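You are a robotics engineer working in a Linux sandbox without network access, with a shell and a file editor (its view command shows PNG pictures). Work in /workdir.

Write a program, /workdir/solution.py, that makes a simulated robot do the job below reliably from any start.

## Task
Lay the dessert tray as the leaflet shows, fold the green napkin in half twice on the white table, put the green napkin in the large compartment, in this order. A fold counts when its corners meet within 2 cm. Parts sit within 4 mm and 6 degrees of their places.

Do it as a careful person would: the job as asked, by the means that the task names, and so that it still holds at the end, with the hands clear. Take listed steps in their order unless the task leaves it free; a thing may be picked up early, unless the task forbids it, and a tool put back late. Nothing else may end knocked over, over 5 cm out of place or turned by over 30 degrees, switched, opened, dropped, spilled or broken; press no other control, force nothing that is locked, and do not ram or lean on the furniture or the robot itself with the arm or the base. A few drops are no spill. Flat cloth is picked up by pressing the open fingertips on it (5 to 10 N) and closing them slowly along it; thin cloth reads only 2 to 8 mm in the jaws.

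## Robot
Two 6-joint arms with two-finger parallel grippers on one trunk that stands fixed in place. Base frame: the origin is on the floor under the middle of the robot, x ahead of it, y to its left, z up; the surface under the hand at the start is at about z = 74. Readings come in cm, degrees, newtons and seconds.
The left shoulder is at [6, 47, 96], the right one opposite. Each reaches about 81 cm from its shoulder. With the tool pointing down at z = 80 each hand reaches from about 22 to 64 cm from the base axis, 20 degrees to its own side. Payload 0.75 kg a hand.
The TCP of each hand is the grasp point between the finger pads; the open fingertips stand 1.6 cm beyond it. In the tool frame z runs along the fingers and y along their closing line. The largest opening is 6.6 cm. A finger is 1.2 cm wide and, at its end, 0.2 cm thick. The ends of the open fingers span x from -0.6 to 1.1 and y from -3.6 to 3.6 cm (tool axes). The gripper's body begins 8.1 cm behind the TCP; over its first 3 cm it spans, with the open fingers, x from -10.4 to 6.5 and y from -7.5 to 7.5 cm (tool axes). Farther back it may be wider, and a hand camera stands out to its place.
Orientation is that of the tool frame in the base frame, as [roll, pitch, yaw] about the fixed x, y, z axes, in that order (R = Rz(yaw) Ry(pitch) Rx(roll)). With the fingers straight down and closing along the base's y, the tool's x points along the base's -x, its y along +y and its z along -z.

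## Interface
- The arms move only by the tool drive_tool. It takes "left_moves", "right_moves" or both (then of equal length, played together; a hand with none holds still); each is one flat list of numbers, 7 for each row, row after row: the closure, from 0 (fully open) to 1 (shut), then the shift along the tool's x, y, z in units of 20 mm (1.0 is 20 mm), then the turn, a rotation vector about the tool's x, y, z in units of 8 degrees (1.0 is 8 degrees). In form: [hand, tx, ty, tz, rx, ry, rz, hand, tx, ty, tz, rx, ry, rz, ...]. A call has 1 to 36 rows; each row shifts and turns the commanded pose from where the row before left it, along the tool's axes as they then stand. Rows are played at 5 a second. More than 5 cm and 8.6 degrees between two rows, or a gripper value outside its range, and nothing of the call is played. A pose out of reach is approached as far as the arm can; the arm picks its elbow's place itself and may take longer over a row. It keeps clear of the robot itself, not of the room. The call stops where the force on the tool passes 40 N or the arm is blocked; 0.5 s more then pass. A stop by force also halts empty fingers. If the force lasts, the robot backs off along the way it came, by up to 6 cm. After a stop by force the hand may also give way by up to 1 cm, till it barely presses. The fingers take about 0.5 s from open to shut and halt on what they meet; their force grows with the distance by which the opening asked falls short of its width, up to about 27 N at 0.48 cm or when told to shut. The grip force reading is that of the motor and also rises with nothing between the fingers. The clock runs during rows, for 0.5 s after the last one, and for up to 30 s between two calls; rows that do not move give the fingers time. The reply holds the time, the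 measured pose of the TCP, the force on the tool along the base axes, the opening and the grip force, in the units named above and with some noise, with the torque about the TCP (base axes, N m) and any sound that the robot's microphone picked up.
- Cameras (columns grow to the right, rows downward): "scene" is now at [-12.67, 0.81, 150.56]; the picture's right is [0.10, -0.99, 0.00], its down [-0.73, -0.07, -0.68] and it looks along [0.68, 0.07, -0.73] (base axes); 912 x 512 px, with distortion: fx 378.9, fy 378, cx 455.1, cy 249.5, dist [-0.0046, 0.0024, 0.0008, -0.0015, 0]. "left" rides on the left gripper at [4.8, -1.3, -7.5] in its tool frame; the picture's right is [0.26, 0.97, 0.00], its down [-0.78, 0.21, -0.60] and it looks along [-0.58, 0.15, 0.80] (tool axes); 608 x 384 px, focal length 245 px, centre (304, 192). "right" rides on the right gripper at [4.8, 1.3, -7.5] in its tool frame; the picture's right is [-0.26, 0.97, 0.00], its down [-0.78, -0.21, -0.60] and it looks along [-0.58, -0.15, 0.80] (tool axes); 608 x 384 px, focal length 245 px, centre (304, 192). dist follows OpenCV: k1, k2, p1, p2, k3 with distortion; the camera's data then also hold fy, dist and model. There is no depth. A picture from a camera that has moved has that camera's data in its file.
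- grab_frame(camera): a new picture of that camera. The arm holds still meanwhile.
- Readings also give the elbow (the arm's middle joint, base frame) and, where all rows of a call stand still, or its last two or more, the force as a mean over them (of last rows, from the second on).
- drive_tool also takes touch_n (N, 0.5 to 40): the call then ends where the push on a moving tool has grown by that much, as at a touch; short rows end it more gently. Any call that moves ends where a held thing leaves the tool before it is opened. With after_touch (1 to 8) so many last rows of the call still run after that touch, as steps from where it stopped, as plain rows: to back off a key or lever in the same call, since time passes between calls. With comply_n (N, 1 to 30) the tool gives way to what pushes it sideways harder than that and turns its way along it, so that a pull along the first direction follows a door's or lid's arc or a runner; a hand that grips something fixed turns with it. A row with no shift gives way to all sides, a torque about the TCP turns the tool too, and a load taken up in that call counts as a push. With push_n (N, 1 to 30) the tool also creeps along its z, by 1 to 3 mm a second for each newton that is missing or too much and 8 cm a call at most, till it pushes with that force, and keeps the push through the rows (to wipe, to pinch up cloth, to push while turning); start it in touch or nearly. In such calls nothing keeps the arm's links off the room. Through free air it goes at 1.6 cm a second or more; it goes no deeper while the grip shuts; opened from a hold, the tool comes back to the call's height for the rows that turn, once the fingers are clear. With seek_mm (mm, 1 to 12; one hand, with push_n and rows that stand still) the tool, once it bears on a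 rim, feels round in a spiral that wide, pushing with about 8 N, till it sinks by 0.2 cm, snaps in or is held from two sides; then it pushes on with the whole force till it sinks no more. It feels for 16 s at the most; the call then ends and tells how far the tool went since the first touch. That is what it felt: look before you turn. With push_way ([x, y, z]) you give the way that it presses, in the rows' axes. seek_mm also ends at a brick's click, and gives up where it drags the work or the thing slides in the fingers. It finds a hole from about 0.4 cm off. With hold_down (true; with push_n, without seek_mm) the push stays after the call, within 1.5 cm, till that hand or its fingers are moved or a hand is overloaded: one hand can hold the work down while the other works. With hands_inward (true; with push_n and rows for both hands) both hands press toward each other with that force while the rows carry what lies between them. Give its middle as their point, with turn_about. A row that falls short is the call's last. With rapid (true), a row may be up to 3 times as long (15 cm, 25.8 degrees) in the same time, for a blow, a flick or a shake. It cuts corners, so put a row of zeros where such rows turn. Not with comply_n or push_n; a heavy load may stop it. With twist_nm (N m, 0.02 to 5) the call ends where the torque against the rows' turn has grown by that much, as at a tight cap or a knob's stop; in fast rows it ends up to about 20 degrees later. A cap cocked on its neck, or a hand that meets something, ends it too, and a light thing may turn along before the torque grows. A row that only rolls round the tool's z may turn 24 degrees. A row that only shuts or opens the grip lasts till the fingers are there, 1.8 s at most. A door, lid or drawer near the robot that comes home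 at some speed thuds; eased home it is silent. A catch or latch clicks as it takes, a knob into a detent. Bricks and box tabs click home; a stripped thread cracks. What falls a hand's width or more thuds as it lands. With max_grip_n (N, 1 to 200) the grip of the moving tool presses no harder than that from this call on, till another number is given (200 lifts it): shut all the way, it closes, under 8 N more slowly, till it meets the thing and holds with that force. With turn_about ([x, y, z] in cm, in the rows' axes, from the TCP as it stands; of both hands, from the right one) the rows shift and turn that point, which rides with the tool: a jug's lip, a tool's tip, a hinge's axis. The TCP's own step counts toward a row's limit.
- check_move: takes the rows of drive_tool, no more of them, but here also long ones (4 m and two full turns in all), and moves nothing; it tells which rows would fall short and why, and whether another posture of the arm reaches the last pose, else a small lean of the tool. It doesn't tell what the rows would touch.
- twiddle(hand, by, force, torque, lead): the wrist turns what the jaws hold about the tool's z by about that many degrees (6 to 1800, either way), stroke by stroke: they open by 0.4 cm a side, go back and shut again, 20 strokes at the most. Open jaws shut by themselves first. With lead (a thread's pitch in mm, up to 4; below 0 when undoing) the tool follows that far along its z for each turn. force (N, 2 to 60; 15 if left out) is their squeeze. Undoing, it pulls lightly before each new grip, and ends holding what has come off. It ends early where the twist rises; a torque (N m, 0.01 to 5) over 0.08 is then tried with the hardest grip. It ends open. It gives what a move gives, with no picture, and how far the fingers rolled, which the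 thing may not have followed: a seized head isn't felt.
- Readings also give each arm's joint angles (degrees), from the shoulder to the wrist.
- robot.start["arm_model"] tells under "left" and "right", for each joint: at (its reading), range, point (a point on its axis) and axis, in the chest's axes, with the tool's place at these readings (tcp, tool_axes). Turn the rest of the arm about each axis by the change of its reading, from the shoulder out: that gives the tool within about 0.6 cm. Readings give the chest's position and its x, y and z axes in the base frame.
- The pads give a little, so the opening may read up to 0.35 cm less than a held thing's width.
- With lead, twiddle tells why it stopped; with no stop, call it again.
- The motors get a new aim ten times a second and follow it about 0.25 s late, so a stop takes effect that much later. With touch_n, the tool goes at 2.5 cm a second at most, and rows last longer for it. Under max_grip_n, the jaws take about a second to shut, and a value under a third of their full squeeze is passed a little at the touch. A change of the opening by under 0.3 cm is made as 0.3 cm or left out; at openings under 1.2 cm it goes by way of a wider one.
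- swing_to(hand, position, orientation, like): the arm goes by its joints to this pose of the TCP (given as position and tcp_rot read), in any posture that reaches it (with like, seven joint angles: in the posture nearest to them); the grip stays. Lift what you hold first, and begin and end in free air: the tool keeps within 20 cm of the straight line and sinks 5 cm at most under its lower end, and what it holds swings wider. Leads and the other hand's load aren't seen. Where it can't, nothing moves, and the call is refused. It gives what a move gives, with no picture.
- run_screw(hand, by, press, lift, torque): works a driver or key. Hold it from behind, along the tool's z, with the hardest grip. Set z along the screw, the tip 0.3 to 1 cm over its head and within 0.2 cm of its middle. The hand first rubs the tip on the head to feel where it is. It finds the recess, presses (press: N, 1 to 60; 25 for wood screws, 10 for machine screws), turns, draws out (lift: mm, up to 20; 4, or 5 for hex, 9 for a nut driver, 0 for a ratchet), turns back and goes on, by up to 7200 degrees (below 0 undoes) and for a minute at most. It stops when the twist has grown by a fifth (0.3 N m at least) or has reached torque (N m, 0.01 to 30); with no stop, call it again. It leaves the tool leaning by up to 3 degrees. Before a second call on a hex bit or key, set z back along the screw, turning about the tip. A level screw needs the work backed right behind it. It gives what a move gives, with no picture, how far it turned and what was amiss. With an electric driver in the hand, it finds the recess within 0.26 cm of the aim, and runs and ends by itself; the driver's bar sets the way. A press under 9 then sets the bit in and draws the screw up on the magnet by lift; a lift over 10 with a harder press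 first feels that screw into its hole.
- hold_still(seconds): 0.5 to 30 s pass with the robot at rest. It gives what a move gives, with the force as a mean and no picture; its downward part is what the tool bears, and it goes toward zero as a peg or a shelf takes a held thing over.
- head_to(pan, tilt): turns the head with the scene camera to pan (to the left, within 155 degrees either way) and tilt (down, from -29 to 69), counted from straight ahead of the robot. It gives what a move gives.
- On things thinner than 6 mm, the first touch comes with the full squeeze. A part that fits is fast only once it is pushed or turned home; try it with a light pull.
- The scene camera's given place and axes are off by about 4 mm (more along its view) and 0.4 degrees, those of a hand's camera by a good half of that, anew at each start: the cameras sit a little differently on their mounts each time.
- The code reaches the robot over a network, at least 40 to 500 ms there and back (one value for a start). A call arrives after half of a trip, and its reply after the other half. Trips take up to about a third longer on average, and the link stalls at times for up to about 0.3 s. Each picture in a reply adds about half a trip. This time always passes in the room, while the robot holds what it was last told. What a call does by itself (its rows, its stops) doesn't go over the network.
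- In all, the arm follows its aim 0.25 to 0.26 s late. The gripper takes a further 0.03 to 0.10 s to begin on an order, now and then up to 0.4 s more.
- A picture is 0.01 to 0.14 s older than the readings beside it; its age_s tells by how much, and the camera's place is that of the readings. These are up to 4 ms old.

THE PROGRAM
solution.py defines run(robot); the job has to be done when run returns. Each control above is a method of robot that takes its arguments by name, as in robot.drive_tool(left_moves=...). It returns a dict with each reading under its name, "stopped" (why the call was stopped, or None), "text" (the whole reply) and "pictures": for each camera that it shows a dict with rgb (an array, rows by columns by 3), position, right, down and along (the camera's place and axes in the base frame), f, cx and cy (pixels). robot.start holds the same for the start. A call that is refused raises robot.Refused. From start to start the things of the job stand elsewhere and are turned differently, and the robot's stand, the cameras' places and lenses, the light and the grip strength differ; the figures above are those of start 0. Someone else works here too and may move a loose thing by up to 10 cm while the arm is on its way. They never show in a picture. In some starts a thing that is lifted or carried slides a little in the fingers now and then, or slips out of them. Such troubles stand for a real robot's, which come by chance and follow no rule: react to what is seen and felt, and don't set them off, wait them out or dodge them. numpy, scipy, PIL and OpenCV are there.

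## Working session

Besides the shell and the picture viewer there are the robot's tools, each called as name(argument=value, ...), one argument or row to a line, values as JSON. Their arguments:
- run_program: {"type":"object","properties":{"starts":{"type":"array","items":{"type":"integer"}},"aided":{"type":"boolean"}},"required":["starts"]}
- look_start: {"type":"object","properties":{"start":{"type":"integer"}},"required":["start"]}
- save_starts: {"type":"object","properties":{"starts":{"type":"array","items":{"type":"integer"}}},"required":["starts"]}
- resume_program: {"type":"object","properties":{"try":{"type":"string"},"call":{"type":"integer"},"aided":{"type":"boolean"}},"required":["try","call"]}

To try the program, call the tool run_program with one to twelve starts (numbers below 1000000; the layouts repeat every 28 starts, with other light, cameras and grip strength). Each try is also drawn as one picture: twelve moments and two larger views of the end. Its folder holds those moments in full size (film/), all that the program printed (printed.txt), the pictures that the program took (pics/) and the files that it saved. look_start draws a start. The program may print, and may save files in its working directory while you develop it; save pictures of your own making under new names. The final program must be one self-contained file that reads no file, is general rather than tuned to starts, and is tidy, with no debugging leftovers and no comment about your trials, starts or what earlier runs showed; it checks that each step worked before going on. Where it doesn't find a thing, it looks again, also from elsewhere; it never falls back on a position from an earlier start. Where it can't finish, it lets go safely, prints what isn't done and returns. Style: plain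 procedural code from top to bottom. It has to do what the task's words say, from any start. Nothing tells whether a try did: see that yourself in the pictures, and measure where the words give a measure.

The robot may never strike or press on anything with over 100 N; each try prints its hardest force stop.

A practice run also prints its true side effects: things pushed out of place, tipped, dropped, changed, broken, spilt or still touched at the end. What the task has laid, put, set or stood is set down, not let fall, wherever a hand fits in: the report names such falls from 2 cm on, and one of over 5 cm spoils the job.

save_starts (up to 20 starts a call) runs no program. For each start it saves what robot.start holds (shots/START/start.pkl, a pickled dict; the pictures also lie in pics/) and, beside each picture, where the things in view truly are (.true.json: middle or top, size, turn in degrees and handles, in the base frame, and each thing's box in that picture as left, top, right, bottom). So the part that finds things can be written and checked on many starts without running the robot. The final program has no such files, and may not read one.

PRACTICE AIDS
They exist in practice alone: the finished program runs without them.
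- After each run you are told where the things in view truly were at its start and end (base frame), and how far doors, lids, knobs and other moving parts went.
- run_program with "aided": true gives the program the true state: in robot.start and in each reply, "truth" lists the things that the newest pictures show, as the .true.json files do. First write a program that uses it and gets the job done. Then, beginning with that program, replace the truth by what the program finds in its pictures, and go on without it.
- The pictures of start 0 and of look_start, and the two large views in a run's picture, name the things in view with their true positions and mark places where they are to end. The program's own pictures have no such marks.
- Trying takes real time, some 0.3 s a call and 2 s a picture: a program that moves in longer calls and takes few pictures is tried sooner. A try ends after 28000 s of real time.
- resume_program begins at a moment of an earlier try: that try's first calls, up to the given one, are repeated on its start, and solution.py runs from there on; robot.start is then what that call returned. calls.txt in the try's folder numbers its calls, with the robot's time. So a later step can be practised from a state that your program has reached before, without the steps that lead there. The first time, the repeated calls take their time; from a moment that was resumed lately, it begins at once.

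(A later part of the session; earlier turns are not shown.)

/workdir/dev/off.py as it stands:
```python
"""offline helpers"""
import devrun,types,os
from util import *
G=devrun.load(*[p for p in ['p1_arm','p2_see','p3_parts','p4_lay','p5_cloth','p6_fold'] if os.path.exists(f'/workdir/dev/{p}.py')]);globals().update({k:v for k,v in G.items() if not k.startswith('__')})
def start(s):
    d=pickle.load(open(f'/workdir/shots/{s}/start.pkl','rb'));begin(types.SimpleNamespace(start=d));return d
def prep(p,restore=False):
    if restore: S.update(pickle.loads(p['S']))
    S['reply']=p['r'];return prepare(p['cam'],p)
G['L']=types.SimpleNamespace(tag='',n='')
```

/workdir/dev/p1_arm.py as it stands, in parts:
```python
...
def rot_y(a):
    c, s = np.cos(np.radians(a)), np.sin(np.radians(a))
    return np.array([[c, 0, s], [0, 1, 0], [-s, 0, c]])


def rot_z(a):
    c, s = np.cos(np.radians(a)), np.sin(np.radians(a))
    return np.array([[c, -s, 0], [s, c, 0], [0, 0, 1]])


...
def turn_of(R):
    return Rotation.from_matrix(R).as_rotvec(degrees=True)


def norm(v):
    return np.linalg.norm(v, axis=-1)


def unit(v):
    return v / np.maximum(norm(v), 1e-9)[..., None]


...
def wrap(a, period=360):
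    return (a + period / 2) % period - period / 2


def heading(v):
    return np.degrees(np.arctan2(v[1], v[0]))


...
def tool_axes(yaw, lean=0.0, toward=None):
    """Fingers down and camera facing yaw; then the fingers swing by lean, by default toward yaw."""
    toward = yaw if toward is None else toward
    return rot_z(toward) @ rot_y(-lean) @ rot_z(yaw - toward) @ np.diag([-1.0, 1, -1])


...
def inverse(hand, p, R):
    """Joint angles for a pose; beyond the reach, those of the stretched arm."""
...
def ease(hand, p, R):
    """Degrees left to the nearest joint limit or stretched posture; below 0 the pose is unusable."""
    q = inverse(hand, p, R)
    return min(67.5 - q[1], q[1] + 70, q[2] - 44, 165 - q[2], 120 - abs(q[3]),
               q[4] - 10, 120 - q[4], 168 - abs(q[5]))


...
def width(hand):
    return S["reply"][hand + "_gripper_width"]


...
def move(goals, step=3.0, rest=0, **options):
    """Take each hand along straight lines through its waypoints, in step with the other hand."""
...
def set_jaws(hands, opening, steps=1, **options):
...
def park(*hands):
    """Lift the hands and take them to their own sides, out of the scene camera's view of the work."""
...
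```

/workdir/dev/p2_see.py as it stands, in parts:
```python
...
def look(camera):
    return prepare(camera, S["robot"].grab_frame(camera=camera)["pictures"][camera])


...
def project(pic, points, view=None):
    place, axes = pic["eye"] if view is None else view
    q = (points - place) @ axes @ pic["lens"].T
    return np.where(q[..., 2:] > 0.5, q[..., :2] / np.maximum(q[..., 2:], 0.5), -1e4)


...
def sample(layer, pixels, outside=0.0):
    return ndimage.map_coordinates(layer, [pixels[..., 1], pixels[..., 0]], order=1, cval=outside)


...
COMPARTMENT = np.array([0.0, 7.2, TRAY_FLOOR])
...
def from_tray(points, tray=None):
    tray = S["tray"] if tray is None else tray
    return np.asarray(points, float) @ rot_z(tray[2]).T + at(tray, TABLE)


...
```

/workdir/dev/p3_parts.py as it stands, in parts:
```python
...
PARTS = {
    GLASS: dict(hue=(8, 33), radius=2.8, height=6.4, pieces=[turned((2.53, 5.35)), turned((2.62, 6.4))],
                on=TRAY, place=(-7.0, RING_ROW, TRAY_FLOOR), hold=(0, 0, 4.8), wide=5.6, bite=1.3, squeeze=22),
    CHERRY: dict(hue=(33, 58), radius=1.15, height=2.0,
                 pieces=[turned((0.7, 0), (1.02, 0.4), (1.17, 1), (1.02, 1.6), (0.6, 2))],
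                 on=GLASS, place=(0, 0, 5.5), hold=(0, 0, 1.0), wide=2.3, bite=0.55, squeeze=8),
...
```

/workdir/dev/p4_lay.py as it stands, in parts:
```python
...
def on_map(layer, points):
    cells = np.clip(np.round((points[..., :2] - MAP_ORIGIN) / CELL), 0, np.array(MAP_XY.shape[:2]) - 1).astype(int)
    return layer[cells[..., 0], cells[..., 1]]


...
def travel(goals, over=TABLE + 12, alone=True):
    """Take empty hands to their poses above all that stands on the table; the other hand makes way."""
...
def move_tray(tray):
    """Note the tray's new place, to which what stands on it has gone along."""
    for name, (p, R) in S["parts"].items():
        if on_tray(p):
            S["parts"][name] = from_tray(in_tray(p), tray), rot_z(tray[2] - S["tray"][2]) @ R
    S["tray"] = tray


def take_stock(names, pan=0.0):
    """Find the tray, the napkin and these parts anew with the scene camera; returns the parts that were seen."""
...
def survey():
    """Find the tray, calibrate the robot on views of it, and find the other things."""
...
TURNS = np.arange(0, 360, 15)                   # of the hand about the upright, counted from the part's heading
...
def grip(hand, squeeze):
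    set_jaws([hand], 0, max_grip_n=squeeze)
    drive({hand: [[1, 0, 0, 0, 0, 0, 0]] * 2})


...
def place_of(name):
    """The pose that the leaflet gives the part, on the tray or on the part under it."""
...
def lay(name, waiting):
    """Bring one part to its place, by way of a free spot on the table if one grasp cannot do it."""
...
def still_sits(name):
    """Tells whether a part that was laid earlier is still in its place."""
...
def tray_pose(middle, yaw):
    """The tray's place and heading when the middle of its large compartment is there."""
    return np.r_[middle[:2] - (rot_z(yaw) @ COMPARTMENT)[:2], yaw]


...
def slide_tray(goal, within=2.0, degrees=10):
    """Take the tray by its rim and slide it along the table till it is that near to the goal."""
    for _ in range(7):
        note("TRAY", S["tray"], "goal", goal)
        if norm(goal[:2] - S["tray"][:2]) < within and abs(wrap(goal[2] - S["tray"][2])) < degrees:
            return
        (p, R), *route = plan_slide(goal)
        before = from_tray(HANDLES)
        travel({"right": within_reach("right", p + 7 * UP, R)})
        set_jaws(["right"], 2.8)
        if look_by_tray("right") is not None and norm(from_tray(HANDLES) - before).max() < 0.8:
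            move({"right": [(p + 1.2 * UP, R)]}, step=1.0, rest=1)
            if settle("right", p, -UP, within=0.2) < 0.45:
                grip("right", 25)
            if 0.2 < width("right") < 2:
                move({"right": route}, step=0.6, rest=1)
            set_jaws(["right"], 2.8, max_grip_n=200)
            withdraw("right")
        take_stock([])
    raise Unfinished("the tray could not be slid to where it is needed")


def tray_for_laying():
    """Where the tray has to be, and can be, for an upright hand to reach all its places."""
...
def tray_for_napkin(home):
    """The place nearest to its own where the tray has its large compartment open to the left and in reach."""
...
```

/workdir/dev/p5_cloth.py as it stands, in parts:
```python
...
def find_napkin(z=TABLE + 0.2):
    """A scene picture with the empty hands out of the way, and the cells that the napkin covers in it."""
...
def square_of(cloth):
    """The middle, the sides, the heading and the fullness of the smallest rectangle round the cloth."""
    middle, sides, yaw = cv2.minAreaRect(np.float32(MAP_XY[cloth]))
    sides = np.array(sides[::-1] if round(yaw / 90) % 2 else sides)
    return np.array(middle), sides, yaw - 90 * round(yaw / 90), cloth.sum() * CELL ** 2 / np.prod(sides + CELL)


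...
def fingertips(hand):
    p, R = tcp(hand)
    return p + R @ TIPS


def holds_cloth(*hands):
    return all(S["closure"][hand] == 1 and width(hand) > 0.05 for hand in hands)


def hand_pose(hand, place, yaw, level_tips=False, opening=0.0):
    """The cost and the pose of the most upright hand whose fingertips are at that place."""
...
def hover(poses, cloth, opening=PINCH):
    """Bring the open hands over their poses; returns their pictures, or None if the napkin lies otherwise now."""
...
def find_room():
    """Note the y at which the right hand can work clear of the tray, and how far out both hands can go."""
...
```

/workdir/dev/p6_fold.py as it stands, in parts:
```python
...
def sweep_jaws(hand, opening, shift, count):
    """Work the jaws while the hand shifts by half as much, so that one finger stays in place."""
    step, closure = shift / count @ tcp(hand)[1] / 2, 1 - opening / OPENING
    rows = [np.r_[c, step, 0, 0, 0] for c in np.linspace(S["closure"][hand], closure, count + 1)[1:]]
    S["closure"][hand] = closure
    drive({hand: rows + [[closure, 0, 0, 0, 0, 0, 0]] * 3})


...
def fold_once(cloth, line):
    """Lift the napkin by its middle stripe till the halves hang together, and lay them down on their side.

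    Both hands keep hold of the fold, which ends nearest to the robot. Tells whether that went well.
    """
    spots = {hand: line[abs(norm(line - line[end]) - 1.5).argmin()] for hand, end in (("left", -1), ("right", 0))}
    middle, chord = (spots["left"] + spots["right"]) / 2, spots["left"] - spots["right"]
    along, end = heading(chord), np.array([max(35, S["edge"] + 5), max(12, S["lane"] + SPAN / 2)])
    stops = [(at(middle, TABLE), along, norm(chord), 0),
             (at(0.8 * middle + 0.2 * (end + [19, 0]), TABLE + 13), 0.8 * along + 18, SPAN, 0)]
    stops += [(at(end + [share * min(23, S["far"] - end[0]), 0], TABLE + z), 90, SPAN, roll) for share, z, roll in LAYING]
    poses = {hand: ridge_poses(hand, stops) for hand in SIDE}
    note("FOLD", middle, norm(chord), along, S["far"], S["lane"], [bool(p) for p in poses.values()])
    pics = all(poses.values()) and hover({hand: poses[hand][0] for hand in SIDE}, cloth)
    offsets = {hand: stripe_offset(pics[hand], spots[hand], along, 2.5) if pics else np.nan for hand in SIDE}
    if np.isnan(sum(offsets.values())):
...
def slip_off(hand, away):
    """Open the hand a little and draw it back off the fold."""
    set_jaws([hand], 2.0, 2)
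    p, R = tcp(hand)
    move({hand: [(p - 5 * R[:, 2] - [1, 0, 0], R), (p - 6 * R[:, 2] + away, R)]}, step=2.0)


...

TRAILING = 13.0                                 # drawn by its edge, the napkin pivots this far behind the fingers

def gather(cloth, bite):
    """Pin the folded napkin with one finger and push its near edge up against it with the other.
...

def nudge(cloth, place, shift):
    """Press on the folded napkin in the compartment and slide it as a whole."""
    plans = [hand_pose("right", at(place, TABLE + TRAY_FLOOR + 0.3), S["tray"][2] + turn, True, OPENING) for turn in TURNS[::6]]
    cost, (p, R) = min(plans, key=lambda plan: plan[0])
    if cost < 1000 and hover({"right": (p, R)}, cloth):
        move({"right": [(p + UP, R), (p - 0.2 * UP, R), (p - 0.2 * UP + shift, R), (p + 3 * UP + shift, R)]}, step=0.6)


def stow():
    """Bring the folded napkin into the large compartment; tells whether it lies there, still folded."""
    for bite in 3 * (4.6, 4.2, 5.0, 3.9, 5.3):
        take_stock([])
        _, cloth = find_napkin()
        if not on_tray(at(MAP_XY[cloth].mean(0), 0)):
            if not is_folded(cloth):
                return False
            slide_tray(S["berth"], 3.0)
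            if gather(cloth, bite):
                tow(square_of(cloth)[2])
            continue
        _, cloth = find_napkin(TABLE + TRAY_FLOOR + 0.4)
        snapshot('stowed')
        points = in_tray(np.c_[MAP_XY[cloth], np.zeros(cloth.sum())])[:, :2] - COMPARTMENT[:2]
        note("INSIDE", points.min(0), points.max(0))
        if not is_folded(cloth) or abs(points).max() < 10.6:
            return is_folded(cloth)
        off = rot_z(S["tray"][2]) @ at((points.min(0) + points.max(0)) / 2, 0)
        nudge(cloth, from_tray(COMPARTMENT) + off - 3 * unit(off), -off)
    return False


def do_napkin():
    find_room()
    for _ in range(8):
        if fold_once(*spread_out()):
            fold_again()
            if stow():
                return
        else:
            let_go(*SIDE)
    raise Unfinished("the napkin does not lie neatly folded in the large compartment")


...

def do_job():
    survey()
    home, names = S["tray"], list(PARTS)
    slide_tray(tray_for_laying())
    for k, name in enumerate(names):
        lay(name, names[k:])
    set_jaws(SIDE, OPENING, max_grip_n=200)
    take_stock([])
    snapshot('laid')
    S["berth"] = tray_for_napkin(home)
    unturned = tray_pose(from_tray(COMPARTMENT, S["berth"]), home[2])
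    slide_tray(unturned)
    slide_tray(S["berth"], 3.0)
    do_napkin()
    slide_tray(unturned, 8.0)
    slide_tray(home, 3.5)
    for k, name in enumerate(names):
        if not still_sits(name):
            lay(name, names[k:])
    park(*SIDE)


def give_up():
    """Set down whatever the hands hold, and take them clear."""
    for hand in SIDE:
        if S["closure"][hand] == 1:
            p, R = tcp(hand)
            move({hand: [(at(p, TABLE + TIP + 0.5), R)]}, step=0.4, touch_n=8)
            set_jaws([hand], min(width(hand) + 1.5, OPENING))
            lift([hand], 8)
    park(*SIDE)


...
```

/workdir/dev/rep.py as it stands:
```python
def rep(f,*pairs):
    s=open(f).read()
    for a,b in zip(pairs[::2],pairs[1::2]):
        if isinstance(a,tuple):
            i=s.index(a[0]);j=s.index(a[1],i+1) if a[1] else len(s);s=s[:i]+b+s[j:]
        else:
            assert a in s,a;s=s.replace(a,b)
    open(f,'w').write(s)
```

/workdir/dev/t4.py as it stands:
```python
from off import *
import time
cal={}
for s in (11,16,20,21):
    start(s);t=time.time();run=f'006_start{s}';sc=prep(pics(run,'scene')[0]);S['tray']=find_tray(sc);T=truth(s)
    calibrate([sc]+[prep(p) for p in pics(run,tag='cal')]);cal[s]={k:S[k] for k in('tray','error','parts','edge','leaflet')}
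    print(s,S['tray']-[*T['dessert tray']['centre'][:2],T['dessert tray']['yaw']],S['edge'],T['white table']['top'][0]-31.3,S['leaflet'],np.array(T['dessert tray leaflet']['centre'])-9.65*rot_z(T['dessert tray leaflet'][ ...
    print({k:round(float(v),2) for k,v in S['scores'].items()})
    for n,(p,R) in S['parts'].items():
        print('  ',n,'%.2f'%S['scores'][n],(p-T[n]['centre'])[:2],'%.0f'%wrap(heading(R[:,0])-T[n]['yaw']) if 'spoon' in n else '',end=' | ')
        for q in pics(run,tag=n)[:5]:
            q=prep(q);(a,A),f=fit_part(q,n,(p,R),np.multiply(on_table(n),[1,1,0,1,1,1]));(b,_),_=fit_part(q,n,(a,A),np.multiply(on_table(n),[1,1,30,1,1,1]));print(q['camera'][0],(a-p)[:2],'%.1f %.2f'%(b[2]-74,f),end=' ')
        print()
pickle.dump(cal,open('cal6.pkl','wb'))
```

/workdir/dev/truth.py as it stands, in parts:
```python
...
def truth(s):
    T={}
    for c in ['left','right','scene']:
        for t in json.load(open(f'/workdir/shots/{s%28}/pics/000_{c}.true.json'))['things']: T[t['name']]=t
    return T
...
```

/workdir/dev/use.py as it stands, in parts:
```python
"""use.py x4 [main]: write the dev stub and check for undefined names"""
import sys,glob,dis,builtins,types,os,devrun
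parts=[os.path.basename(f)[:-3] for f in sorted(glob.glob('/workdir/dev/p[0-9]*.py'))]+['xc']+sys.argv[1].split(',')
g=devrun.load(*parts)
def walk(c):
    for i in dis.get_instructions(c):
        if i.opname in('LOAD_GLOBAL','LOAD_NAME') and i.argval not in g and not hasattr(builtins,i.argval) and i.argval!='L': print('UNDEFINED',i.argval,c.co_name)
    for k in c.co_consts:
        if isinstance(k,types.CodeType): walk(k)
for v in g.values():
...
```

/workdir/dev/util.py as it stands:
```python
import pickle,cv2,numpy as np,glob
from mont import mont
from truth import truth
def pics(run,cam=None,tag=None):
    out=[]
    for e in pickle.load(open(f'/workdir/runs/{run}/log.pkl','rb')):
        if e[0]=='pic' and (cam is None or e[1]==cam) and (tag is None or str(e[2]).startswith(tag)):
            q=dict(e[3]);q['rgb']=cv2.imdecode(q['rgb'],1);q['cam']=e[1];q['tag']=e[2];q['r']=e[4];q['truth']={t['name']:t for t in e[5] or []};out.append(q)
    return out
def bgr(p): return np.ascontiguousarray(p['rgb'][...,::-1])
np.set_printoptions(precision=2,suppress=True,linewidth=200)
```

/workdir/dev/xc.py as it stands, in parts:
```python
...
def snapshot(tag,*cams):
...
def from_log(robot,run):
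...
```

```bash
cd /workdir/dev; cp p6_fold.py bak/p6_gather.py; grep -c "def scoop" p6_fold.py; cat > e1.py <<'E'
from rep import rep
rep('p6_fold.py',
'max(35, S["edge"] + 5)','max(36.5, S["edge"] + 5)',
('TRAILING = 13.0','def nudge'),'''LOWER_TIP = TIPS + [0, 3.47, 0]                 # of the open hand that lies on its side
BITE = 3.0                                      # how far that fingertip slides under the napkin
TRAILING = 13.0                                 # drawn by its edge, the napkin pivots this far behind the fingers


def side_pose(place, toward, slope, point=TIPS):
    """The cost and the pose of the right hand on its side, its fingers pointing about that way at about that slope."""
    options = []
    for steeper, lag, tilt in itertools.product(range(0, 50, 5), range(-30, 31, 5), (0, 10, 20)):
        R = rot_y(-tilt) @ rot_z(toward + lag) @ rot_y(slope + steeper - 90) @ tool_axes(90)
        p = place - R @ point
        body, spare = p + HAND_BODY @ R.T, ease("right", p, R)
        blocked = spare < 0 or (body[:, 2] < on_map(S["relief"], body) + 1).any()
        cost = (steeper / 15) ** 2 + (lag / 15) ** 2 + (tilt / 8) ** 2 + 4 * np.exp(-spare / 8)
        options.append((cost + 1000 * blocked, (p, R)))
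    return min(options, key=lambda option: option[0])


def green_share(pic, places):
    """The share of these places on the table, as far as the picture shows them, that the napkin covers."""
    pixels = project(pic, places + 0.3 * UP)
    shown = sample(pic["fingers"], pixels, 1) == 0
    return np.sum((sample(pic["green"], pixels) > 0.1) & shown, -1) / np.maximum(shown.sum(-1), 1)


def scoop(cloth, attempt):
    """Slide one finger under the folded napkin's near edge and lift it; tells whether all the layers are held."""
    middle, sides, yaw, _ = square_of(cloth)
    inward, aside = rot_z(yaw).T[:2]
    edge = at(middle, TABLE) - sides[0] / 2 * inward + (0, 1.5, -1.5)[attempt % 3] * aside
    cost, (p, R) = side_pose(edge, yaw + 8, np.interp(edge[0], (31, 37), (46, 34)) + S["steeper"], LOWER_TIP)
    note("SCOOP", cost, edge, R[:, 2])
    if cost > 6:
        shift = np.clip([max(35, S["edge"] + 4), S["lane"] + 9, TABLE] - edge, -6, 6)
        nudge(cloth, at(middle, TABLE) + 3 * unit(shift), shift)
        return False
    S["closure"]["right"] = 0.0
    travel({"right": side_pose(edge + 10 * UP, yaw + 8, 70)[1]})
    if move({"right": [(p - 1.2 * inward + 2.5 * UP, R)]}, step=2.0, rest=1):
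        S["steeper"] += 4
        return False
    depths = np.arange(-2.5, 4, 0.1)
    grid = edge + depths[:, None, None] * inward + np.linspace(-3, 1, 9)[:, None] * aside
    L.tag='gathered'
    covered = green_share(look("right"), grid) > 0.5
    L.tag=''
    note("edge at", depths[covered.argmax()], covered.mean())
    if covered[:5].any() or covered[-15:].mean() < 0.7:
        return False
    p = p + (depths[covered.argmax()] - 0.2) * inward
    move({"right": [(p - 1.2 * inward + 0.8 * UP, R), (p - 1.2 * inward - 0.3 * UP, R)]}, step=0.6, rest=1)
    note("low", S["reply"]["right_force"], tcp("right")[0] - p)
    move({"right": [(p - 0.6 * inward - 0.35 * UP, R), (p + BITE * inward - 0.3 * UP, R)]}, step=0.4)
    set_jaws(["right"], 0, 5)
    move({"right": [(at(fingertips("right") + inward, TABLE + 7) - R @ TIPS, R)]}, step=1.2, rest=1)
    L.tag='gathered'
    left_lying = green_share(look("right"), grid[covered.argmax() + 5:][:25]).mean()
    L.tag=''
    note("GATHER w", width("right"), "left lying", left_lying)
    if holds_cloth("right") and left_lying < 0.3:
        return True
    move({"right": [(at(p + BITE * inward + R @ LOWER_TIP, TABLE + 1.4) - R @ TIPS, R)]}, step=1.2)
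    slip_off("right", [0, 0, 8])
    return False


def tow(yaw):
    """Draw the napkin round and into the large compartment, with its front lifted over the rim."""
    pivot = fingertips("right")[:2] + (TRAILING - 2.5) * rot_z(yaw)[:2, 0]
    entry = rot_z(270 + np.clip(wrap(S["tray"][2], 90), -8, 10))[:2, 0]
    start, end = pivot - [0, 2.3], from_tray(COMPARTMENT)[:2] - 6.9 * entry
    bend, length = end - 0.4 * norm(end - start) * entry, norm(end - start)
    first = heading(bend - start) % 360
    stops = [(pivot + t * (start - pivot), 180 + yaw + t * (first - 180 - yaw), 2.0) for t in np.linspace(0, 1, 8)]
    for t in np.r_[np.linspace(0, 1 - 5 / length, int(length / 2))[1:], 1 - 1 / length, 1]:
        a, b = start + t * (bend - start), bend + t * (end - bend)
        stops.append((a + t * (b - a), heading(b - a), np.interp((1 - t) * length, (0, 1, 5, 19, 23), (2.4, 6, 9, 9, 2))))
    plans = [side_pose(at(place + (TRAILING - 0.55 * (z - 2)) * rot_z(ahead)[:2, 0], TABLE + z), ahead + 183, 55)
             for place, ahead, z in stops]
    note("TOW", pivot, end, first, np.array([plan[0] for plan in plans]).round(1))
    for leg in (plans[:8], plans[8:]):
        if holds_cloth("right"):
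            move({"right": [pose for _, pose in leg]}, step=1.2, rest=1)
        snapshot('towed', 'right', 'scene')
    slip_off("right", [0, 0, 8])


''',
('def nudge','def stow'),'''def nudge(cloth, place, shift):
    """Press on the folded napkin and slide it as a whole."""
    plans = [(*hand_pose(hand, place + 0.3 * UP, heading(shift) + turn, True, OPENING), hand)
             for hand in SIDE for turn in TURNS[::6]]
    cost, (p, R), hand = min(plans, key=lambda plan: plan[0])
    note("NUDGE", cost, hand, place, shift)
    if cost < 1000 and hover({hand: (p, R)}, cloth):
        move({hand: [(p + UP, R), (p - 0.2 * UP, R), (p - 0.2 * UP + shift, R), (p + 3 * UP + shift, R)]}, step=0.6)


''',
'    for bite in 3 * (4.6, 4.2, 5.0, 3.9, 5.3):\n        take_stock([])\n','    S["steeper"] = 0\n    for attempt in range(9):\n        take_stock([])\n',
'            if gather(cloth, bite):','            find_room()\n            if scoop(cloth, attempt):',
'''    move({hand: [(p - 5 * R[:, 2] - [1, 0, 0], R), (p - 6 * R[:, 2] + away, R)]}, step=2.0)''',
'''    move({hand: [(p - 5 * R[:, 2] - unit(at(R[:, 2], 0)), R), (p - 6 * R[:, 2] + away, R)]}, step=2.0)''',
('def do_job','def give_up'),'''def put_right(names):
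    """Lay again whichever of these parts has left its place."""
    for k, name in enumerate(names):
        if not still_sits(name):
            lay(name, names[k:])


def do_job():
    survey()
    home, names = S["tray"], list(PARTS)
    take_stock(names)
    slide_tray(tray_for_laying())
    for k, name in enumerate(names):
        lay(name, names[k:])
    take_stock([])
    snapshot('laid')
    S["berth"] = tray_for_napkin(home)
    unturned = tray_pose(from_tray(COMPARTMENT, S["berth"]), home[2])
    slide_tray(unturned)
    slide_tray(S["berth"], 3.0)
    put_right(names)
    set_jaws(SIDE, OPENING, max_grip_n=200)
    snapshot('laid')
    do_napkin()
    slide_tray(unturned, 8.0)
    slide_tray(home, 3.5)
    snapshot('laid')
    put_right(names)
    park(*SIDE)
    snapshot('laid')
    snapshot('stowed')


''')
rep('p4_lay.py','grip("right", 25)','grip("right", 14)','move({"right": route}, step=0.6, rest=1)','move({"right": route}, step=0.25, rest=1)       # slowly, or the cherry rolls')
E
grep -n "S\[\"parts\"\]" p2_see.py p3_parts.py; grep -n "def calibrate" -A45 p3_parts.py p2_see.py | cut -d- -f3- | head -70
```

```text
0
p3_parts.py:251:    ground, under = TABLE + TRAY_FLOOR * on_tray(place), S["parts"].get(PARTS[name]["on"])
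p3_parts.py:260:    for name, pose in S["parts"].items():
p3_parts.py:286:    things = {TRAY: standing(at(S["tray"], TABLE), S["tray"][2]), **S["parts"]}
p3_parts.py:307:    S["error"], S["parts"] = unpack(x)
p3_parts.py:308:    p, R = S["parts"].pop(TRAY)
p3_parts.py:319:    S["parts"] = find_parts(pics[0], PARTS)
p3_parts.py:323:        for name, pose in S["parts"].items():
p3_parts.py:314:def calibrate(pics):
    """Calibrate both arms and all cameras on pictures of the tray, the first from the scene camera."""
    matches = [fit_tray(pics[0], S["tray"], (2.5,), (0.1, 0.1))[2]] + [sight_tray(pic) for pic in pics[1:]]
    adjust(pics, [(k, TRAY, m) for k, m in enumerate(matches) if len(m[0]) > 60])
    S["edge"], S["leaflet"] = find_table_edge(pics[0]), find_leaflet(pics[0])
    S["parts"] = find_parts(pics[0], PARTS)
    sightings = []
    for k, pic in enumerate(pics):
        sightings.append((k, TRAY, match_tray(pic, pic["eye"], S["tray"], 3)))
        for name, pose in S["parts"].items():
            if sample(pic["fingers"], project(pic, pose[0][None]), 1)[0] == 0:
                seen, fit = fit_part([pic], name, pose, on_table(name), (1.2, 0.4))
                if fit > 0.6:
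                    sightings.append((k, name, match_part(pic, name, seen, 2.5)[0]))
    adjust(pics, sightings)


def begin(robot):
    S.clear()
    S.update(robot=robot, reply=robot.start, mount={}, lead={}, closure={}, twist={}, parts={},
             error={"scene": np.zeros(6)}, white={camera: np.float32([180, 180, 180]) for camera in ("scene", *SIDE)})
    for hand in SIDE:
        S["lead"][hand], S["closure"][hand], S["error"][hand] = np.zeros(6), 0.0, NO_ERROR
        (p, R), shot = tcp(hand), robot.start["pictures"][hand]
        S["mount"][hand] = R.T @ (np.array(shot["position"]) - p), R.T @ given_axes(shot)
```

```bash
cd /workdir/dev; sed -i '/^    take_stock(names)$/d' e1.py; python e1.py; cat > t3.py <<'E'
from off import *
import time
for s in (0,1,2,5,7,9,12,13,17,21,26):
    start(s);T=truth(s);t=T[TRAY];S['tray']=np.r_[t['centre'][:2],t['yaw']];S['edge']=T['white table']['top'][0]-31.3
    S['leaflet']=np.array([S['edge']+42,10,0.]);S['napkin']=np.zeros(MAP_XY.shape[:2],bool)
    for n in PARTS: S['parts'][n]=place_of(n)
    move_tray(tray_for_napkin(S['tray']));find_room()
    edge=np.array([34.8,max(12,S['lane']+15)-8.3,74])
    t0=time.time();c,(p,R)=side_pose(edge,8,np.interp(edge[0],(31,37),(46,34)),LOWER_TIP)
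    G['fingertips']=lambda h:edge+[4,0,7];G['holds_cloth']=lambda h:True;M=[]
    G['move']=lambda g,**k:M.extend(g['right']);G['snapshot']=G['slip_off']=lambda *a:0;G['note']=lambda *a:print('   ',a[-1].max())
    tow(0)
    Q=np.array([inverse('right',*m) for m in M])
    print(s,S['tray'].round(),round(c,1),R[:,2],'maxturn',max(round(norm(turn_of(a[1].T@b[1]))) for a,b in zip(M,M[1:])),'q5',Q[:,5].min().round(),'slopes',[int(np.degrees(np.arcsin(-m[1][2,2]))) for m in M][::2],'lastdir',round(heading(M[-1][1][:,2])),round(time.time()-t0,1))
E
python t3.py
```

```text
    3.6
0 [ 46. -28. -95.] 0.7 [ 0.76  0.18 -0.62] maxturn 35 q5 -158.0 slopes [55, 65, 75, 70, 58, 58, 57, 55, 55, 55] lastdir 93 1.5
    3.2
1 [ 54. -40.   4.] 0.7 [ 0.76  0.18 -0.62] maxturn 34 q5 -149.0 slopes [55, 60, 65, 70, 55, 55, 55, 55, 55, 55, 55] lastdir 107 2.0
    2.5
2 [ 42. -48. -92.] 0.7 [ 0.76  0.18 -0.62] maxturn 21 q5 -157.0 slopes [55, 60, 70, 65, 70, 55, 55, 55, 55, 55, 55, 55, 55, 55, 55] lastdir 91 2.5
    3.4
5 [ 58. -31.  75.] 0.7 [ 0.76  0.18 -0.62] maxturn 34 q5 -159.0 slopes [55, 60, 65, 70, 58, 70, 55, 55, 55, 55] lastdir 85 1.6
    5.1
7 [ 51. -29. -88.] 0.7 [ 0.76  0.18 -0.62] maxturn 30 q5 -155.0 slopes [55, 65, 70, 75, 57, 58, 58, 57, 57, 55, 55] lastdir 100 2.9
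    3.8
9 [ 51. -36. -18.] 0.7 [ 0.76  0.18 -0.62] maxturn 35 q5 -156.0 slopes [55, 65, 65, 70, 58, 58, 58, 55, 55, 55, 65] lastdir 105 1.9
    2.0
12 [ 52. -45.  87.] 0.7 [ 0.76  0.18 -0.62] maxturn 21 q5 -153.0 slopes [55, 55, 70, 65, 70, 55, 55, 55, 55, 55, 55, 55, 55, 55] lastdir 90 2.9
    5.6
13 [ 51. -31. -91.] 0.7 [ 0.76  0.18 -0.62] maxturn 30 q5 -156.0 slopes [55, 65, 70, 75, 57, 58, 57, 57, 57, 56, 55] lastdir 97 3.2
    10.6
17 [  51.  -28. -102.] 0.7 [ 0.76  0.18 -0.62] maxturn 40 q5 -155.0 slopes [55, 65, 75, 64, 58, 58, 58, 57, 56, 56, 55] lastdir 90 2.4
    3.4
21 [  48.  -42. -101.] 0.7 [ 0.76  0.18 -0.62] maxturn 39 q5 -154.0 slopes [55, 65, 65, 70, 57, 57, 55, 55, 55, 55, 55, 55, 55, 55] lastdir 85 2.9
    2.8
26 [ 49. -43. -80.] 0.7 [ 0.76  0.18 -0.62] maxturn 26 q5 -155.0 slopes [55, 60, 65, 65, 56, 55, 55, 55, 55, 55, 55, 55, 55, 60] lastdir 98 1.8
```

```bash
cd /workdir/dev; python - <<'E'
from rep import rep
rep('p6_fold.py','''TABLE + z), ahead + 183, 55)
             for place, ahead, z in stops]''','''TABLE + z), ahead + 183,
                       np.interp(k, (0, 2, 6, len(stops) - 2), (62, 80, 80, 55))) for k, (place, ahead, z) in enumerate(stops)]''')
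E
python t3.py
```

```text
    3.2
0 [ 46. -28. -95.] 0.7 [ 0.76  0.18 -0.62] maxturn 33 q5 -161.0 slopes [62, 79, 79, 79, 75, 76, 77, 78, 59, 55] lastdir 93 1.8
    2.9
1 [ 54. -40.   4.] 0.7 [ 0.76  0.18 -0.62] maxturn 34 q5 -157.0 slopes [62, 79, 79, 79, 81, 82, 79, 80, 62, 58, 55] lastdir 107 2.0
    2.4
2 [ 42. -48. -92.] 0.7 [ 0.76  0.18 -0.62] maxturn 30 q5 -156.0 slopes [62, 79, 79, 79, 82, 80, 83, 85, 68, 66, 64, 61, 59, 57, 55] lastdir 91 3.2
    2.9
5 [ 58. -31.  75.] 0.7 [ 0.76  0.18 -0.62] maxturn 33 q5 -159.0 slopes [62, 79, 79, 79, 80, 76, 77, 78, 59, 55] lastdir 85 1.8
    5.5
7 [ 51. -29. -88.] 0.7 [ 0.76  0.18 -0.62] maxturn 30 q5 -164.0 slopes [62, 79, 79, 79, 78, 79, 68, 67, 63, 58, 55] lastdir 100 1.9
    4.1
9 [ 51. -36. -18.] 0.7 [ 0.76  0.18 -0.62] maxturn 32 q5 -160.0 slopes [62, 79, 79, 79, 80, 72, 78, 79, 60, 56, 65] lastdir 105 1.4
    2.3
12 [ 52. -45.  87.] 0.7 [ 0.76  0.18 -0.62] maxturn 26 q5 -156.0 slopes [62, 79, 79, 79, 77, 79, 82, 79, 82, 79, 62, 60, 57, 55] lastdir 90 1.9
    5.9
13 [ 51. -31. -91.] 0.7 [ 0.76  0.18 -0.62] maxturn 30 q5 -165.0 slopes [62, 79, 79, 79, 78, 78, 69, 68, 64, 60, 55] lastdir 97 1.6
    11.4
17 [  51.  -28. -102.] 0.7 [ 0.76  0.18 -0.62] maxturn 51 q5 -167.0 slopes [62, 79, 79, 79, 73, 70, 76, 75, 63, 57, 55] lastdir 90 1.9
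    3.4
21 [  48.  -42. -101.] 0.7 [ 0.76  0.18 -0.62] maxturn 31 q5 -163.0 slopes [62, 79, 79, 79, 77, 79, 72, 70, 67, 65, 62, 60, 57, 55] lastdir 85 1.9
    2.6
26 [ 49. -43. -80.] 0.7 [ 0.76  0.18 -0.62] maxturn 34 q5 -156.0 slopes [62, 79, 79, 79, 82, 84, 82, 69, 66, 64, 61, 58, 56, 60] lastdir 98 1.8
```

```bash
cd /workdir/dev; sed -e 's/for s in (0,1,2,5,7,9,12,13,17,21,26)/for s in (0,17)/' t3.py > t4.py; cat >> t4.py <<'E'
    for m,q in zip(M,Q): print((m[0]+m[1]@TIPS).round(),q.round(),m[1][:,2],round(heading(-m[1][:,0])),round(ease('right',*m)))
E
python t4.py
```

```text
    3.2
0 [ 46. -28. -95.] 0.7 [ 0.76  0.18 -0.62] maxturn 33 q5 -161.0 slopes [62, 79, 79, 79, 75, 76, 77, 78, 59, 55] lastdir 93 1.4
[36.  4. 76.] [ 68.  52.  67. -32.  51. -12.] [ 0.46  0.07 -0.88] 98 15
[37. -0. 76.] [ 62.  46.  77. -18.  45. -35.] [ 0.31  0.11 -0.95] 109 22
[38. -4. 76.] [ 55.  44.  78.  -5.  48. -67.] [ 0.14  0.1  -0.98] 125 23
[41. -7. 76.] [ 50.  42.  83.   0.  45. -91.] [ 0.11  0.13 -0.98] 141 26
[43. -9. 76.] [  44.   43.   81.    5.   47. -116.] [ 0.07  0.16 -0.98] 156 25
[ 47. -11.  76.] [  39.   46.   74.    9.   52. -138.] [ 0.02  0.17 -0.98] 172 21
[ 50. -11.  76.] [  36.   52.   63.   10.   60. -152.] [-0.01  0.17 -0.98] -177 15
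[ 54. -11.  76.] [  37.   55.   57.    1.   57. -158.] [ 0.14  0.12 -0.98] -166 10
[ 54. -12.  78.] [  31.   56.   52.   14.   67. -161.] [-0.03  0.24 -0.97] -172 7
[ 54. -13.  81.] [  31.   50.   57.   16.   65. -156.] [-0.01  0.28 -0.96] -179 12
[ 54. -14.  83.] [  30.   49.   54.   13.   71. -158.] [-0.02  0.23 -0.97] -175 10
[ 54. -16.  83.] [  29.   48.   56.   10.   71. -156.] [-0.01  0.18 -0.98] -177 12
[ 55. -18.  83.] [  27.   45.   62.   12.   68. -159.] [-0.    0.22 -0.98] -179 9
[ 55. -20.  83.] [  26.   44.   63.    9.   68. -157.] [ 0.    0.17 -0.99] 179 11
[ 55. -22.  83.] [  23.   42.   68.   12.   65. -158.] [ 0.01  0.2  -0.98] 177 10
[ 55. -24.  83.] [ 15.  48.  61.  29.  78. 162.] [-0.21  0.43 -0.88] -155 6
[ 55. -25.  83.] [ 12.  46.  65.  31.  77. 160.] [-0.2   0.47 -0.86] -157 8
[ 54. -27.  83.] [  9.  42.  73.  35.  72. 161.] [-0.15  0.52 -0.84] -165 7
[ 53. -32.  80.] [  3.  39.  87.  41.  62. 156.] [-0.05  0.57 -0.82] -175 12
[ 53. -35.  76.] [ -0.  42.  90.  42.  58. 151.] [-0.03  0.57 -0.82] -177 17
    11.4
17 [  51.  -28. -102.] 0.7 [ 0.76  0.18 -0.62] maxturn 51 q5 -167.0 slopes [62, 79, 79, 79, 73, 70, 76, 75, 63, 57, 55] lastdir 90 1.6
[36.  4. 76.] [ 68.  52.  67. -32.  51. -12.] [ 0.46  0.07 -0.88] 98 15
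[37. -1. 76.] [ 61.  45.  79. -18.  43. -39.] [ 0.3   0.12 -0.95] 111 23
[39. -5. 76.] [ 53.  43.  80.  -3.  47. -75.] [ 0.13  0.11 -0.98] 130 24
[42. -8. 76.] [  47.   42.   82.    3.   46. -103.] [ 0.09  0.15 -0.98] 148 25
[ 46. -10.  76.] [  41.   45.   77.    8.   50. -131.] [ 0.04  0.17 -0.98] 167 23
[ 50. -11.  76.] [  37.   51.   64.    9.   59. -148.] [-0.    0.17 -0.98] -180 16
[ 54. -10.  76.] [  38.   56.   55.   -2.   59. -156.] [ 0.15  0.08 -0.98] -166 11
[58. -9. 76.] [  40.   62.   45.  -13.   58. -167.] [ 0.32  0.03 -0.95] -146 1
[ 59. -11.  76.] [ 37.  62.  45. -10.  59. 165.] [ 0.29  0.04 -0.96] -123 1
[ 59. -12.  78.] [  30.   59.   46.   11.   61. -164.] [ 0.13  0.27 -0.95] -171 2
[ 59. -13.  81.] [  29.   54.   49.   13.   62. -163.] [ 0.13  0.3  -0.94] -174 5
[ 59. -14.  83.] [  29.   54.   47.   10.   66. -164.] [ 0.13  0.25 -0.96] -171 3
[ 60. -16.  83.] [  28.   54.   46.    7.   69. -166.] [ 0.13  0.2  -0.97] -169 2
[ 60. -18.  83.] [  25.   50.   53.    9.   63. -162.] [ 0.16  0.23 -0.96] -177 6
[ 61. -20.  83.] [  25.   49.   55.    6.   63. -158.] [ 0.17  0.18 -0.97] 180 10
[ 61. -22.  83.] [ 16.  53.  49.  26.  72. 166.] [-0.01  0.43 -0.9 ] -159 2
[ 61. -24.  83.] [ 14.  53.  51.  28.  73. 162.] [-0.03  0.45 -0.89] -157 6
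[ 60. -25.  83.] [ 11.  50.  58.  31.  70. 160.] [-0.01  0.49 -0.87] -162 8
[ 60. -27.  83.] [  9.  46.  65.  35.  66. 159.] [ 0.02  0.53 -0.85] -166 9
[ 58. -32.  80.] [  3.  49.  67.  37.  71. 160.] [-0.08  0.57 -0.82] -172 8
[ 57. -35.  76.] [ -0.  48.  77.  41.  62. 158.] [ 0.    0.57 -0.82] 180 10
```

```bash
cd /workdir/dev; python - <<'E'
from rep import rep
rep('p6_fold.py','np.interp(k, (0, 2, 6, len(stops) - 2), (62, 80, 80, 55)))','min(62 + 10 * k, 85))',
'range(-30, 31, 5), (0, 10, 20)','range(-45, 31, 5), (0, 10, 20)',
'body, spare = p + HAND_BODY @ R.T, ease("right", p, R)\n        blocked','body, spare = p + HAND_BODY @ R.T, min(ease("right", p, R), 100 - inverse("right", p, R)[5])\n        blocked',
'''        snapshot('towed', 'right', 'scene')
    slip_off("right", [0, 0, 8])''','''        snapshot('towed', 'right', 'scene')
    sweep_jaws("right", 3.6, at(1.8 * entry, 0.3), 3)
    p, R = tcp("right")
    move({"right": [(p + at(1.5 * entry, 1.5), R), (p + at(1.5 * entry, 7), R)]}, step=1.0)''')
E
python t3.py; python t4.py | tail -22
```

```text
    2.9
    2.9Traceback (most recent call last):
  File "/workdir/dev/t3.py", line 12, in <module>
    tow(0)
    ~~~^^^
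  File "p6_fold.py", line 280, in tow
    sweep_jaws("right", 3.6, at(1.8 * entry, 0.3), 3)
    ~~~~~~~~~~^^^^^^^^^^^^^^^^^^^^^^^^^^^^^^^^^^^^^^^
  File "p6_fold.py", line 66, in sweep_jaws
    drive({hand: rows + [[closure, 0, 0, 0, 0, 0, 0]] * 3})
    ~~~~~^^^^^^^^^^^^^^^^^^^^^^^^^^^^^^^^^^^^^^^^^^^^^^^^^^
  File "p1_arm.py", line 154, in drive
    S["reply"] = S["robot"].drive_tool(**moves, **options)
                 ^^^^^^^^^^^^^^^^^^^^^
AttributeError: 'types.SimpleNamespace' object has no attribute 'drive_tool'
Traceback (most recent call last):
  File "/workdir/dev/t4.py", line 12, in <module>
    tow(0)
    ~~~^^^
  File "p6_fold.py", line 280, in tow
    sweep_jaws("right", 3.6, at(1.8 * entry, 0.3), 3)
    ~~~~~~~~~~^^^^^^^^^^^^^^^^^^^^^^^^^^^^^^^^^^^^^^^
  File "p6_fold.py", line 66, in sweep_jaws
    drive({hand: rows + [[closure, 0, 0, 0, 0, 0, 0]] * 3})
    ~~~~~^^^^^^^^^^^^^^^^^^^^^^^^^^^^^^^^^^^^^^^^^^^^^^^^^^
  File "p1_arm.py", line 154, in drive
    S["reply"] = S["robot"].drive_tool(**moves, **options)
                 ^^^^^^^^^^^^^^^^^^^^^
AttributeError: 'types.SimpleNamespace' object has no attribute 'drive_tool'
```

```bash
cd /workdir/dev; sed -i "s/G\['snapshot'\]=G\['slip_off'\]/G['snapshot']=G['sweep_jaws']/; s/^    tow(0)/    tow(0);M=M[:-2]/" t3.py t4.py; python t3.py | grep -v '^  ' | cut -c1-150; python t4.py | tail -21 | sed -n '1~2p'
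```

```text
0 [ 46. -28. -95.] 0.7 [ 0.76  0.18 -0.62] maxturn 19 q5 -163.0 slopes [62, 82, 85, 85, 79, 79, 85, 90, 90, 90] lastdir -97 2.8
1 [ 54. -40.   4.] 0.7 [ 0.76  0.18 -0.62] maxturn 18 q5 -157.0 slopes [62, 82, 85, 85, 85, 90, 90, 90, 85, 85, 85] lastdir -98 3.5
2 [ 42. -48. -92.] 0.7 [ 0.76  0.18 -0.62] maxturn 16 q5 -160.0 slopes [62, 82, 85, 85, 85, 90, 90, 90, 85, 85, 85, 85, 85, 79, 79] lastdir -104 4.3
5 [ 58. -31.  75.] 0.7 [ 0.76  0.18 -0.62] maxturn 18 q5 -158.0 slopes [62, 82, 85, 85, 85, 85, 90, 90, 90, 90] lastdir -100 2.1
7 [ 51. -29. -88.] 0.7 [ 0.76  0.18 -0.62] maxturn 20 q5 -166.0 slopes [62, 82, 85, 79, 80, 80, 79, 79, 78, 90, 85] lastdir -95 2.1
9 [ 51. -36. -18.] 0.7 [ 0.76  0.18 -0.62] maxturn 19 q5 -162.0 slopes [62, 82, 85, 85, 79, 79, 79, 85, 90, 90, 90] lastdir 0 2.9
12 [ 52. -45.  87.] 0.7 [ 0.76  0.18 -0.62] maxturn 15 q5 -157.0 slopes [62, 82, 85, 85, 85, 85, 90, 90, 90, 90, 85, 85, 85, 79] lastdir -105 5.0
13 [ 51. -31. -91.] 0.7 [ 0.76  0.18 -0.62] maxturn 20 q5 -164.0 slopes [62, 82, 85, 79, 80, 80, 79, 79, 78, 85, 85] lastdir -98 2.8
17 [  51.  -28. -102.] 0.7 [ 0.76  0.18 -0.62] maxturn 21 q5 -165.0 slopes [62, 82, 85, 79, 70, 70, 67, 79, 79, 85, 90] lastdir 0 3.3
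21 [  48.  -42. -101.] 0.7 [ 0.76  0.18 -0.62] maxturn 19 q5 -163.0 slopes [62, 82, 85, 85, 79, 85, 90, 85, 85, 85, 85, 85, 85, 85] lastdir -105 4.4
26 [ 49. -43. -80.] 0.7 [ 0.76  0.18 -0.62] maxturn 17 q5 -161.0 slopes [62, 82, 85, 85, 85, 90, 90, 85, 85, 85, 85, 79, 79, 75] lastdir -97 5.1
[36.  4. 76.] [ 68.  52.  67. -32.  51. -12.] [ 0.46  0.07 -0.88] 98 15
[39. -5. 76.] [ 53.  44.  78.  -2.  50. -75.] [ 0.11  0.09 -0.99] 130 23
[ 46. -10.  76.] [  42.   47.   71.    3.   57. -127.] [ 0.02  0.08 -1.  ] 167 20
[ 54. -10.  76.] [  38.   56.   55.   -2.   59. -156.] [ 0.15  0.08 -0.98] -166 11
[ 59. -11.  76.] [  39.   61.   47.  -15.   57. -156.] [ 0.34  0.   -0.94] -158 3
[ 59. -13.  81.] [  37.   53.   51.  -14.   60. -159.] [ 0.34  0.   -0.94] -158 7
[ 60. -16.  83.] [  35.   51.   54.  -19.   62. -158.] [ 0.37 -0.08 -0.93] -158 10
[ 61. -20.  83.] [  26.   52.   49.    0.   69. -164.] [ 0.16  0.09 -0.98] -170 4
[ 61. -24.  83.] [  25.   49.   55.   -5.   67. -156.] [ 0.17  0.   -0.98] -178 11
[ 60. -27.  83.] [  19.   51.   51.    5.   77. -161.] [ 0.    0.09 -1.  ] 178 7
[ 57. -35.  76.] [  14.   47.   72.    0.   62. -151.] [ 0.  0. -1.] 165 17
```

```bash
cd /workdir/dev; cat > y4.py <<'E'
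def main(robot):
    from_log(robot,'052_start0');S['reply']=robot.start;S['berth']=S['tray'];S['steeper']=0
    _,cloth=find_napkin();note(scoop(cloth,0));S['closure']['right']=1;tow(0);nudge(cloth,from_tray(COMPARTMENT),np.array([1.,1,0]))
E
python use.py y4; python mock.py 0 052_start0 141 | cut -c1-200; MIN=70 python use.py y1 run; cat /workdir/solution.py
```

```text
ok ['p1_arm', 'p2_see', 'p3_parts', 'p4_lay', 'p5_cloth', 'p6_fold', 'xc', 'y4']
from log 1 278.6 0.0
2 SCOOP 0.45 [32.72  1.11 74.  ] [ 0.63  0.24 -0.74]
5 edge at 0.9 0.48
6 low [-0.6, -1.0, 1.0] [-0.78 -0.09  0.06]
10 GATHER w 0.2 left lying 0.85
13 False
13 TOW [42.71  0.53] [ 57.67 -20.15] 330.48 [ 2.1  0.2  0.1  0.1  0.1  1.   4.1 10.2 10.5 10.8 10.8 10.6 10.3  9.2  7.8  6.   4.6  3.8  1.2  1.1]
17 ## towed t 37.9 open 0.21 gap 20.73 K [47.4 28.5 74.1] [[4.1, 0.2, 0.0], [1.5, -8.2, 0.0], [-5.9, -4.5, 0.0], [0.3, 12.5, 0.0]] real 3
21 ## towed t 46.3 open 0.21 gap 20.73 K [47.4 28.5 74.1] [[4.1, 0.2, 0.0], [1.5, -8.2, 0.0], [-5.9, -4.5, 0.0], [0.3, 12.5, 0.0]] real 3
23 NUDGE 0.64 right [ 57.07 -27.03  74.6 ] [1. 1. 0.]
25 differ 0.0
real 3

ok ['p1_arm', 'p2_see', 'p3_parts', 'p4_lay', 'p5_cloth', 'p6_fold', 'xc', 'y1']
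import sys; sys.path.insert(0,'/workdir/dev')
import devrun
def run(robot): devrun.go(robot,['p1_arm', 'p2_see', 'p3_parts', 'p4_lay', 'p5_cloth', 'p6_fold', 'xc', 'y1'],'run',4200.0)
```

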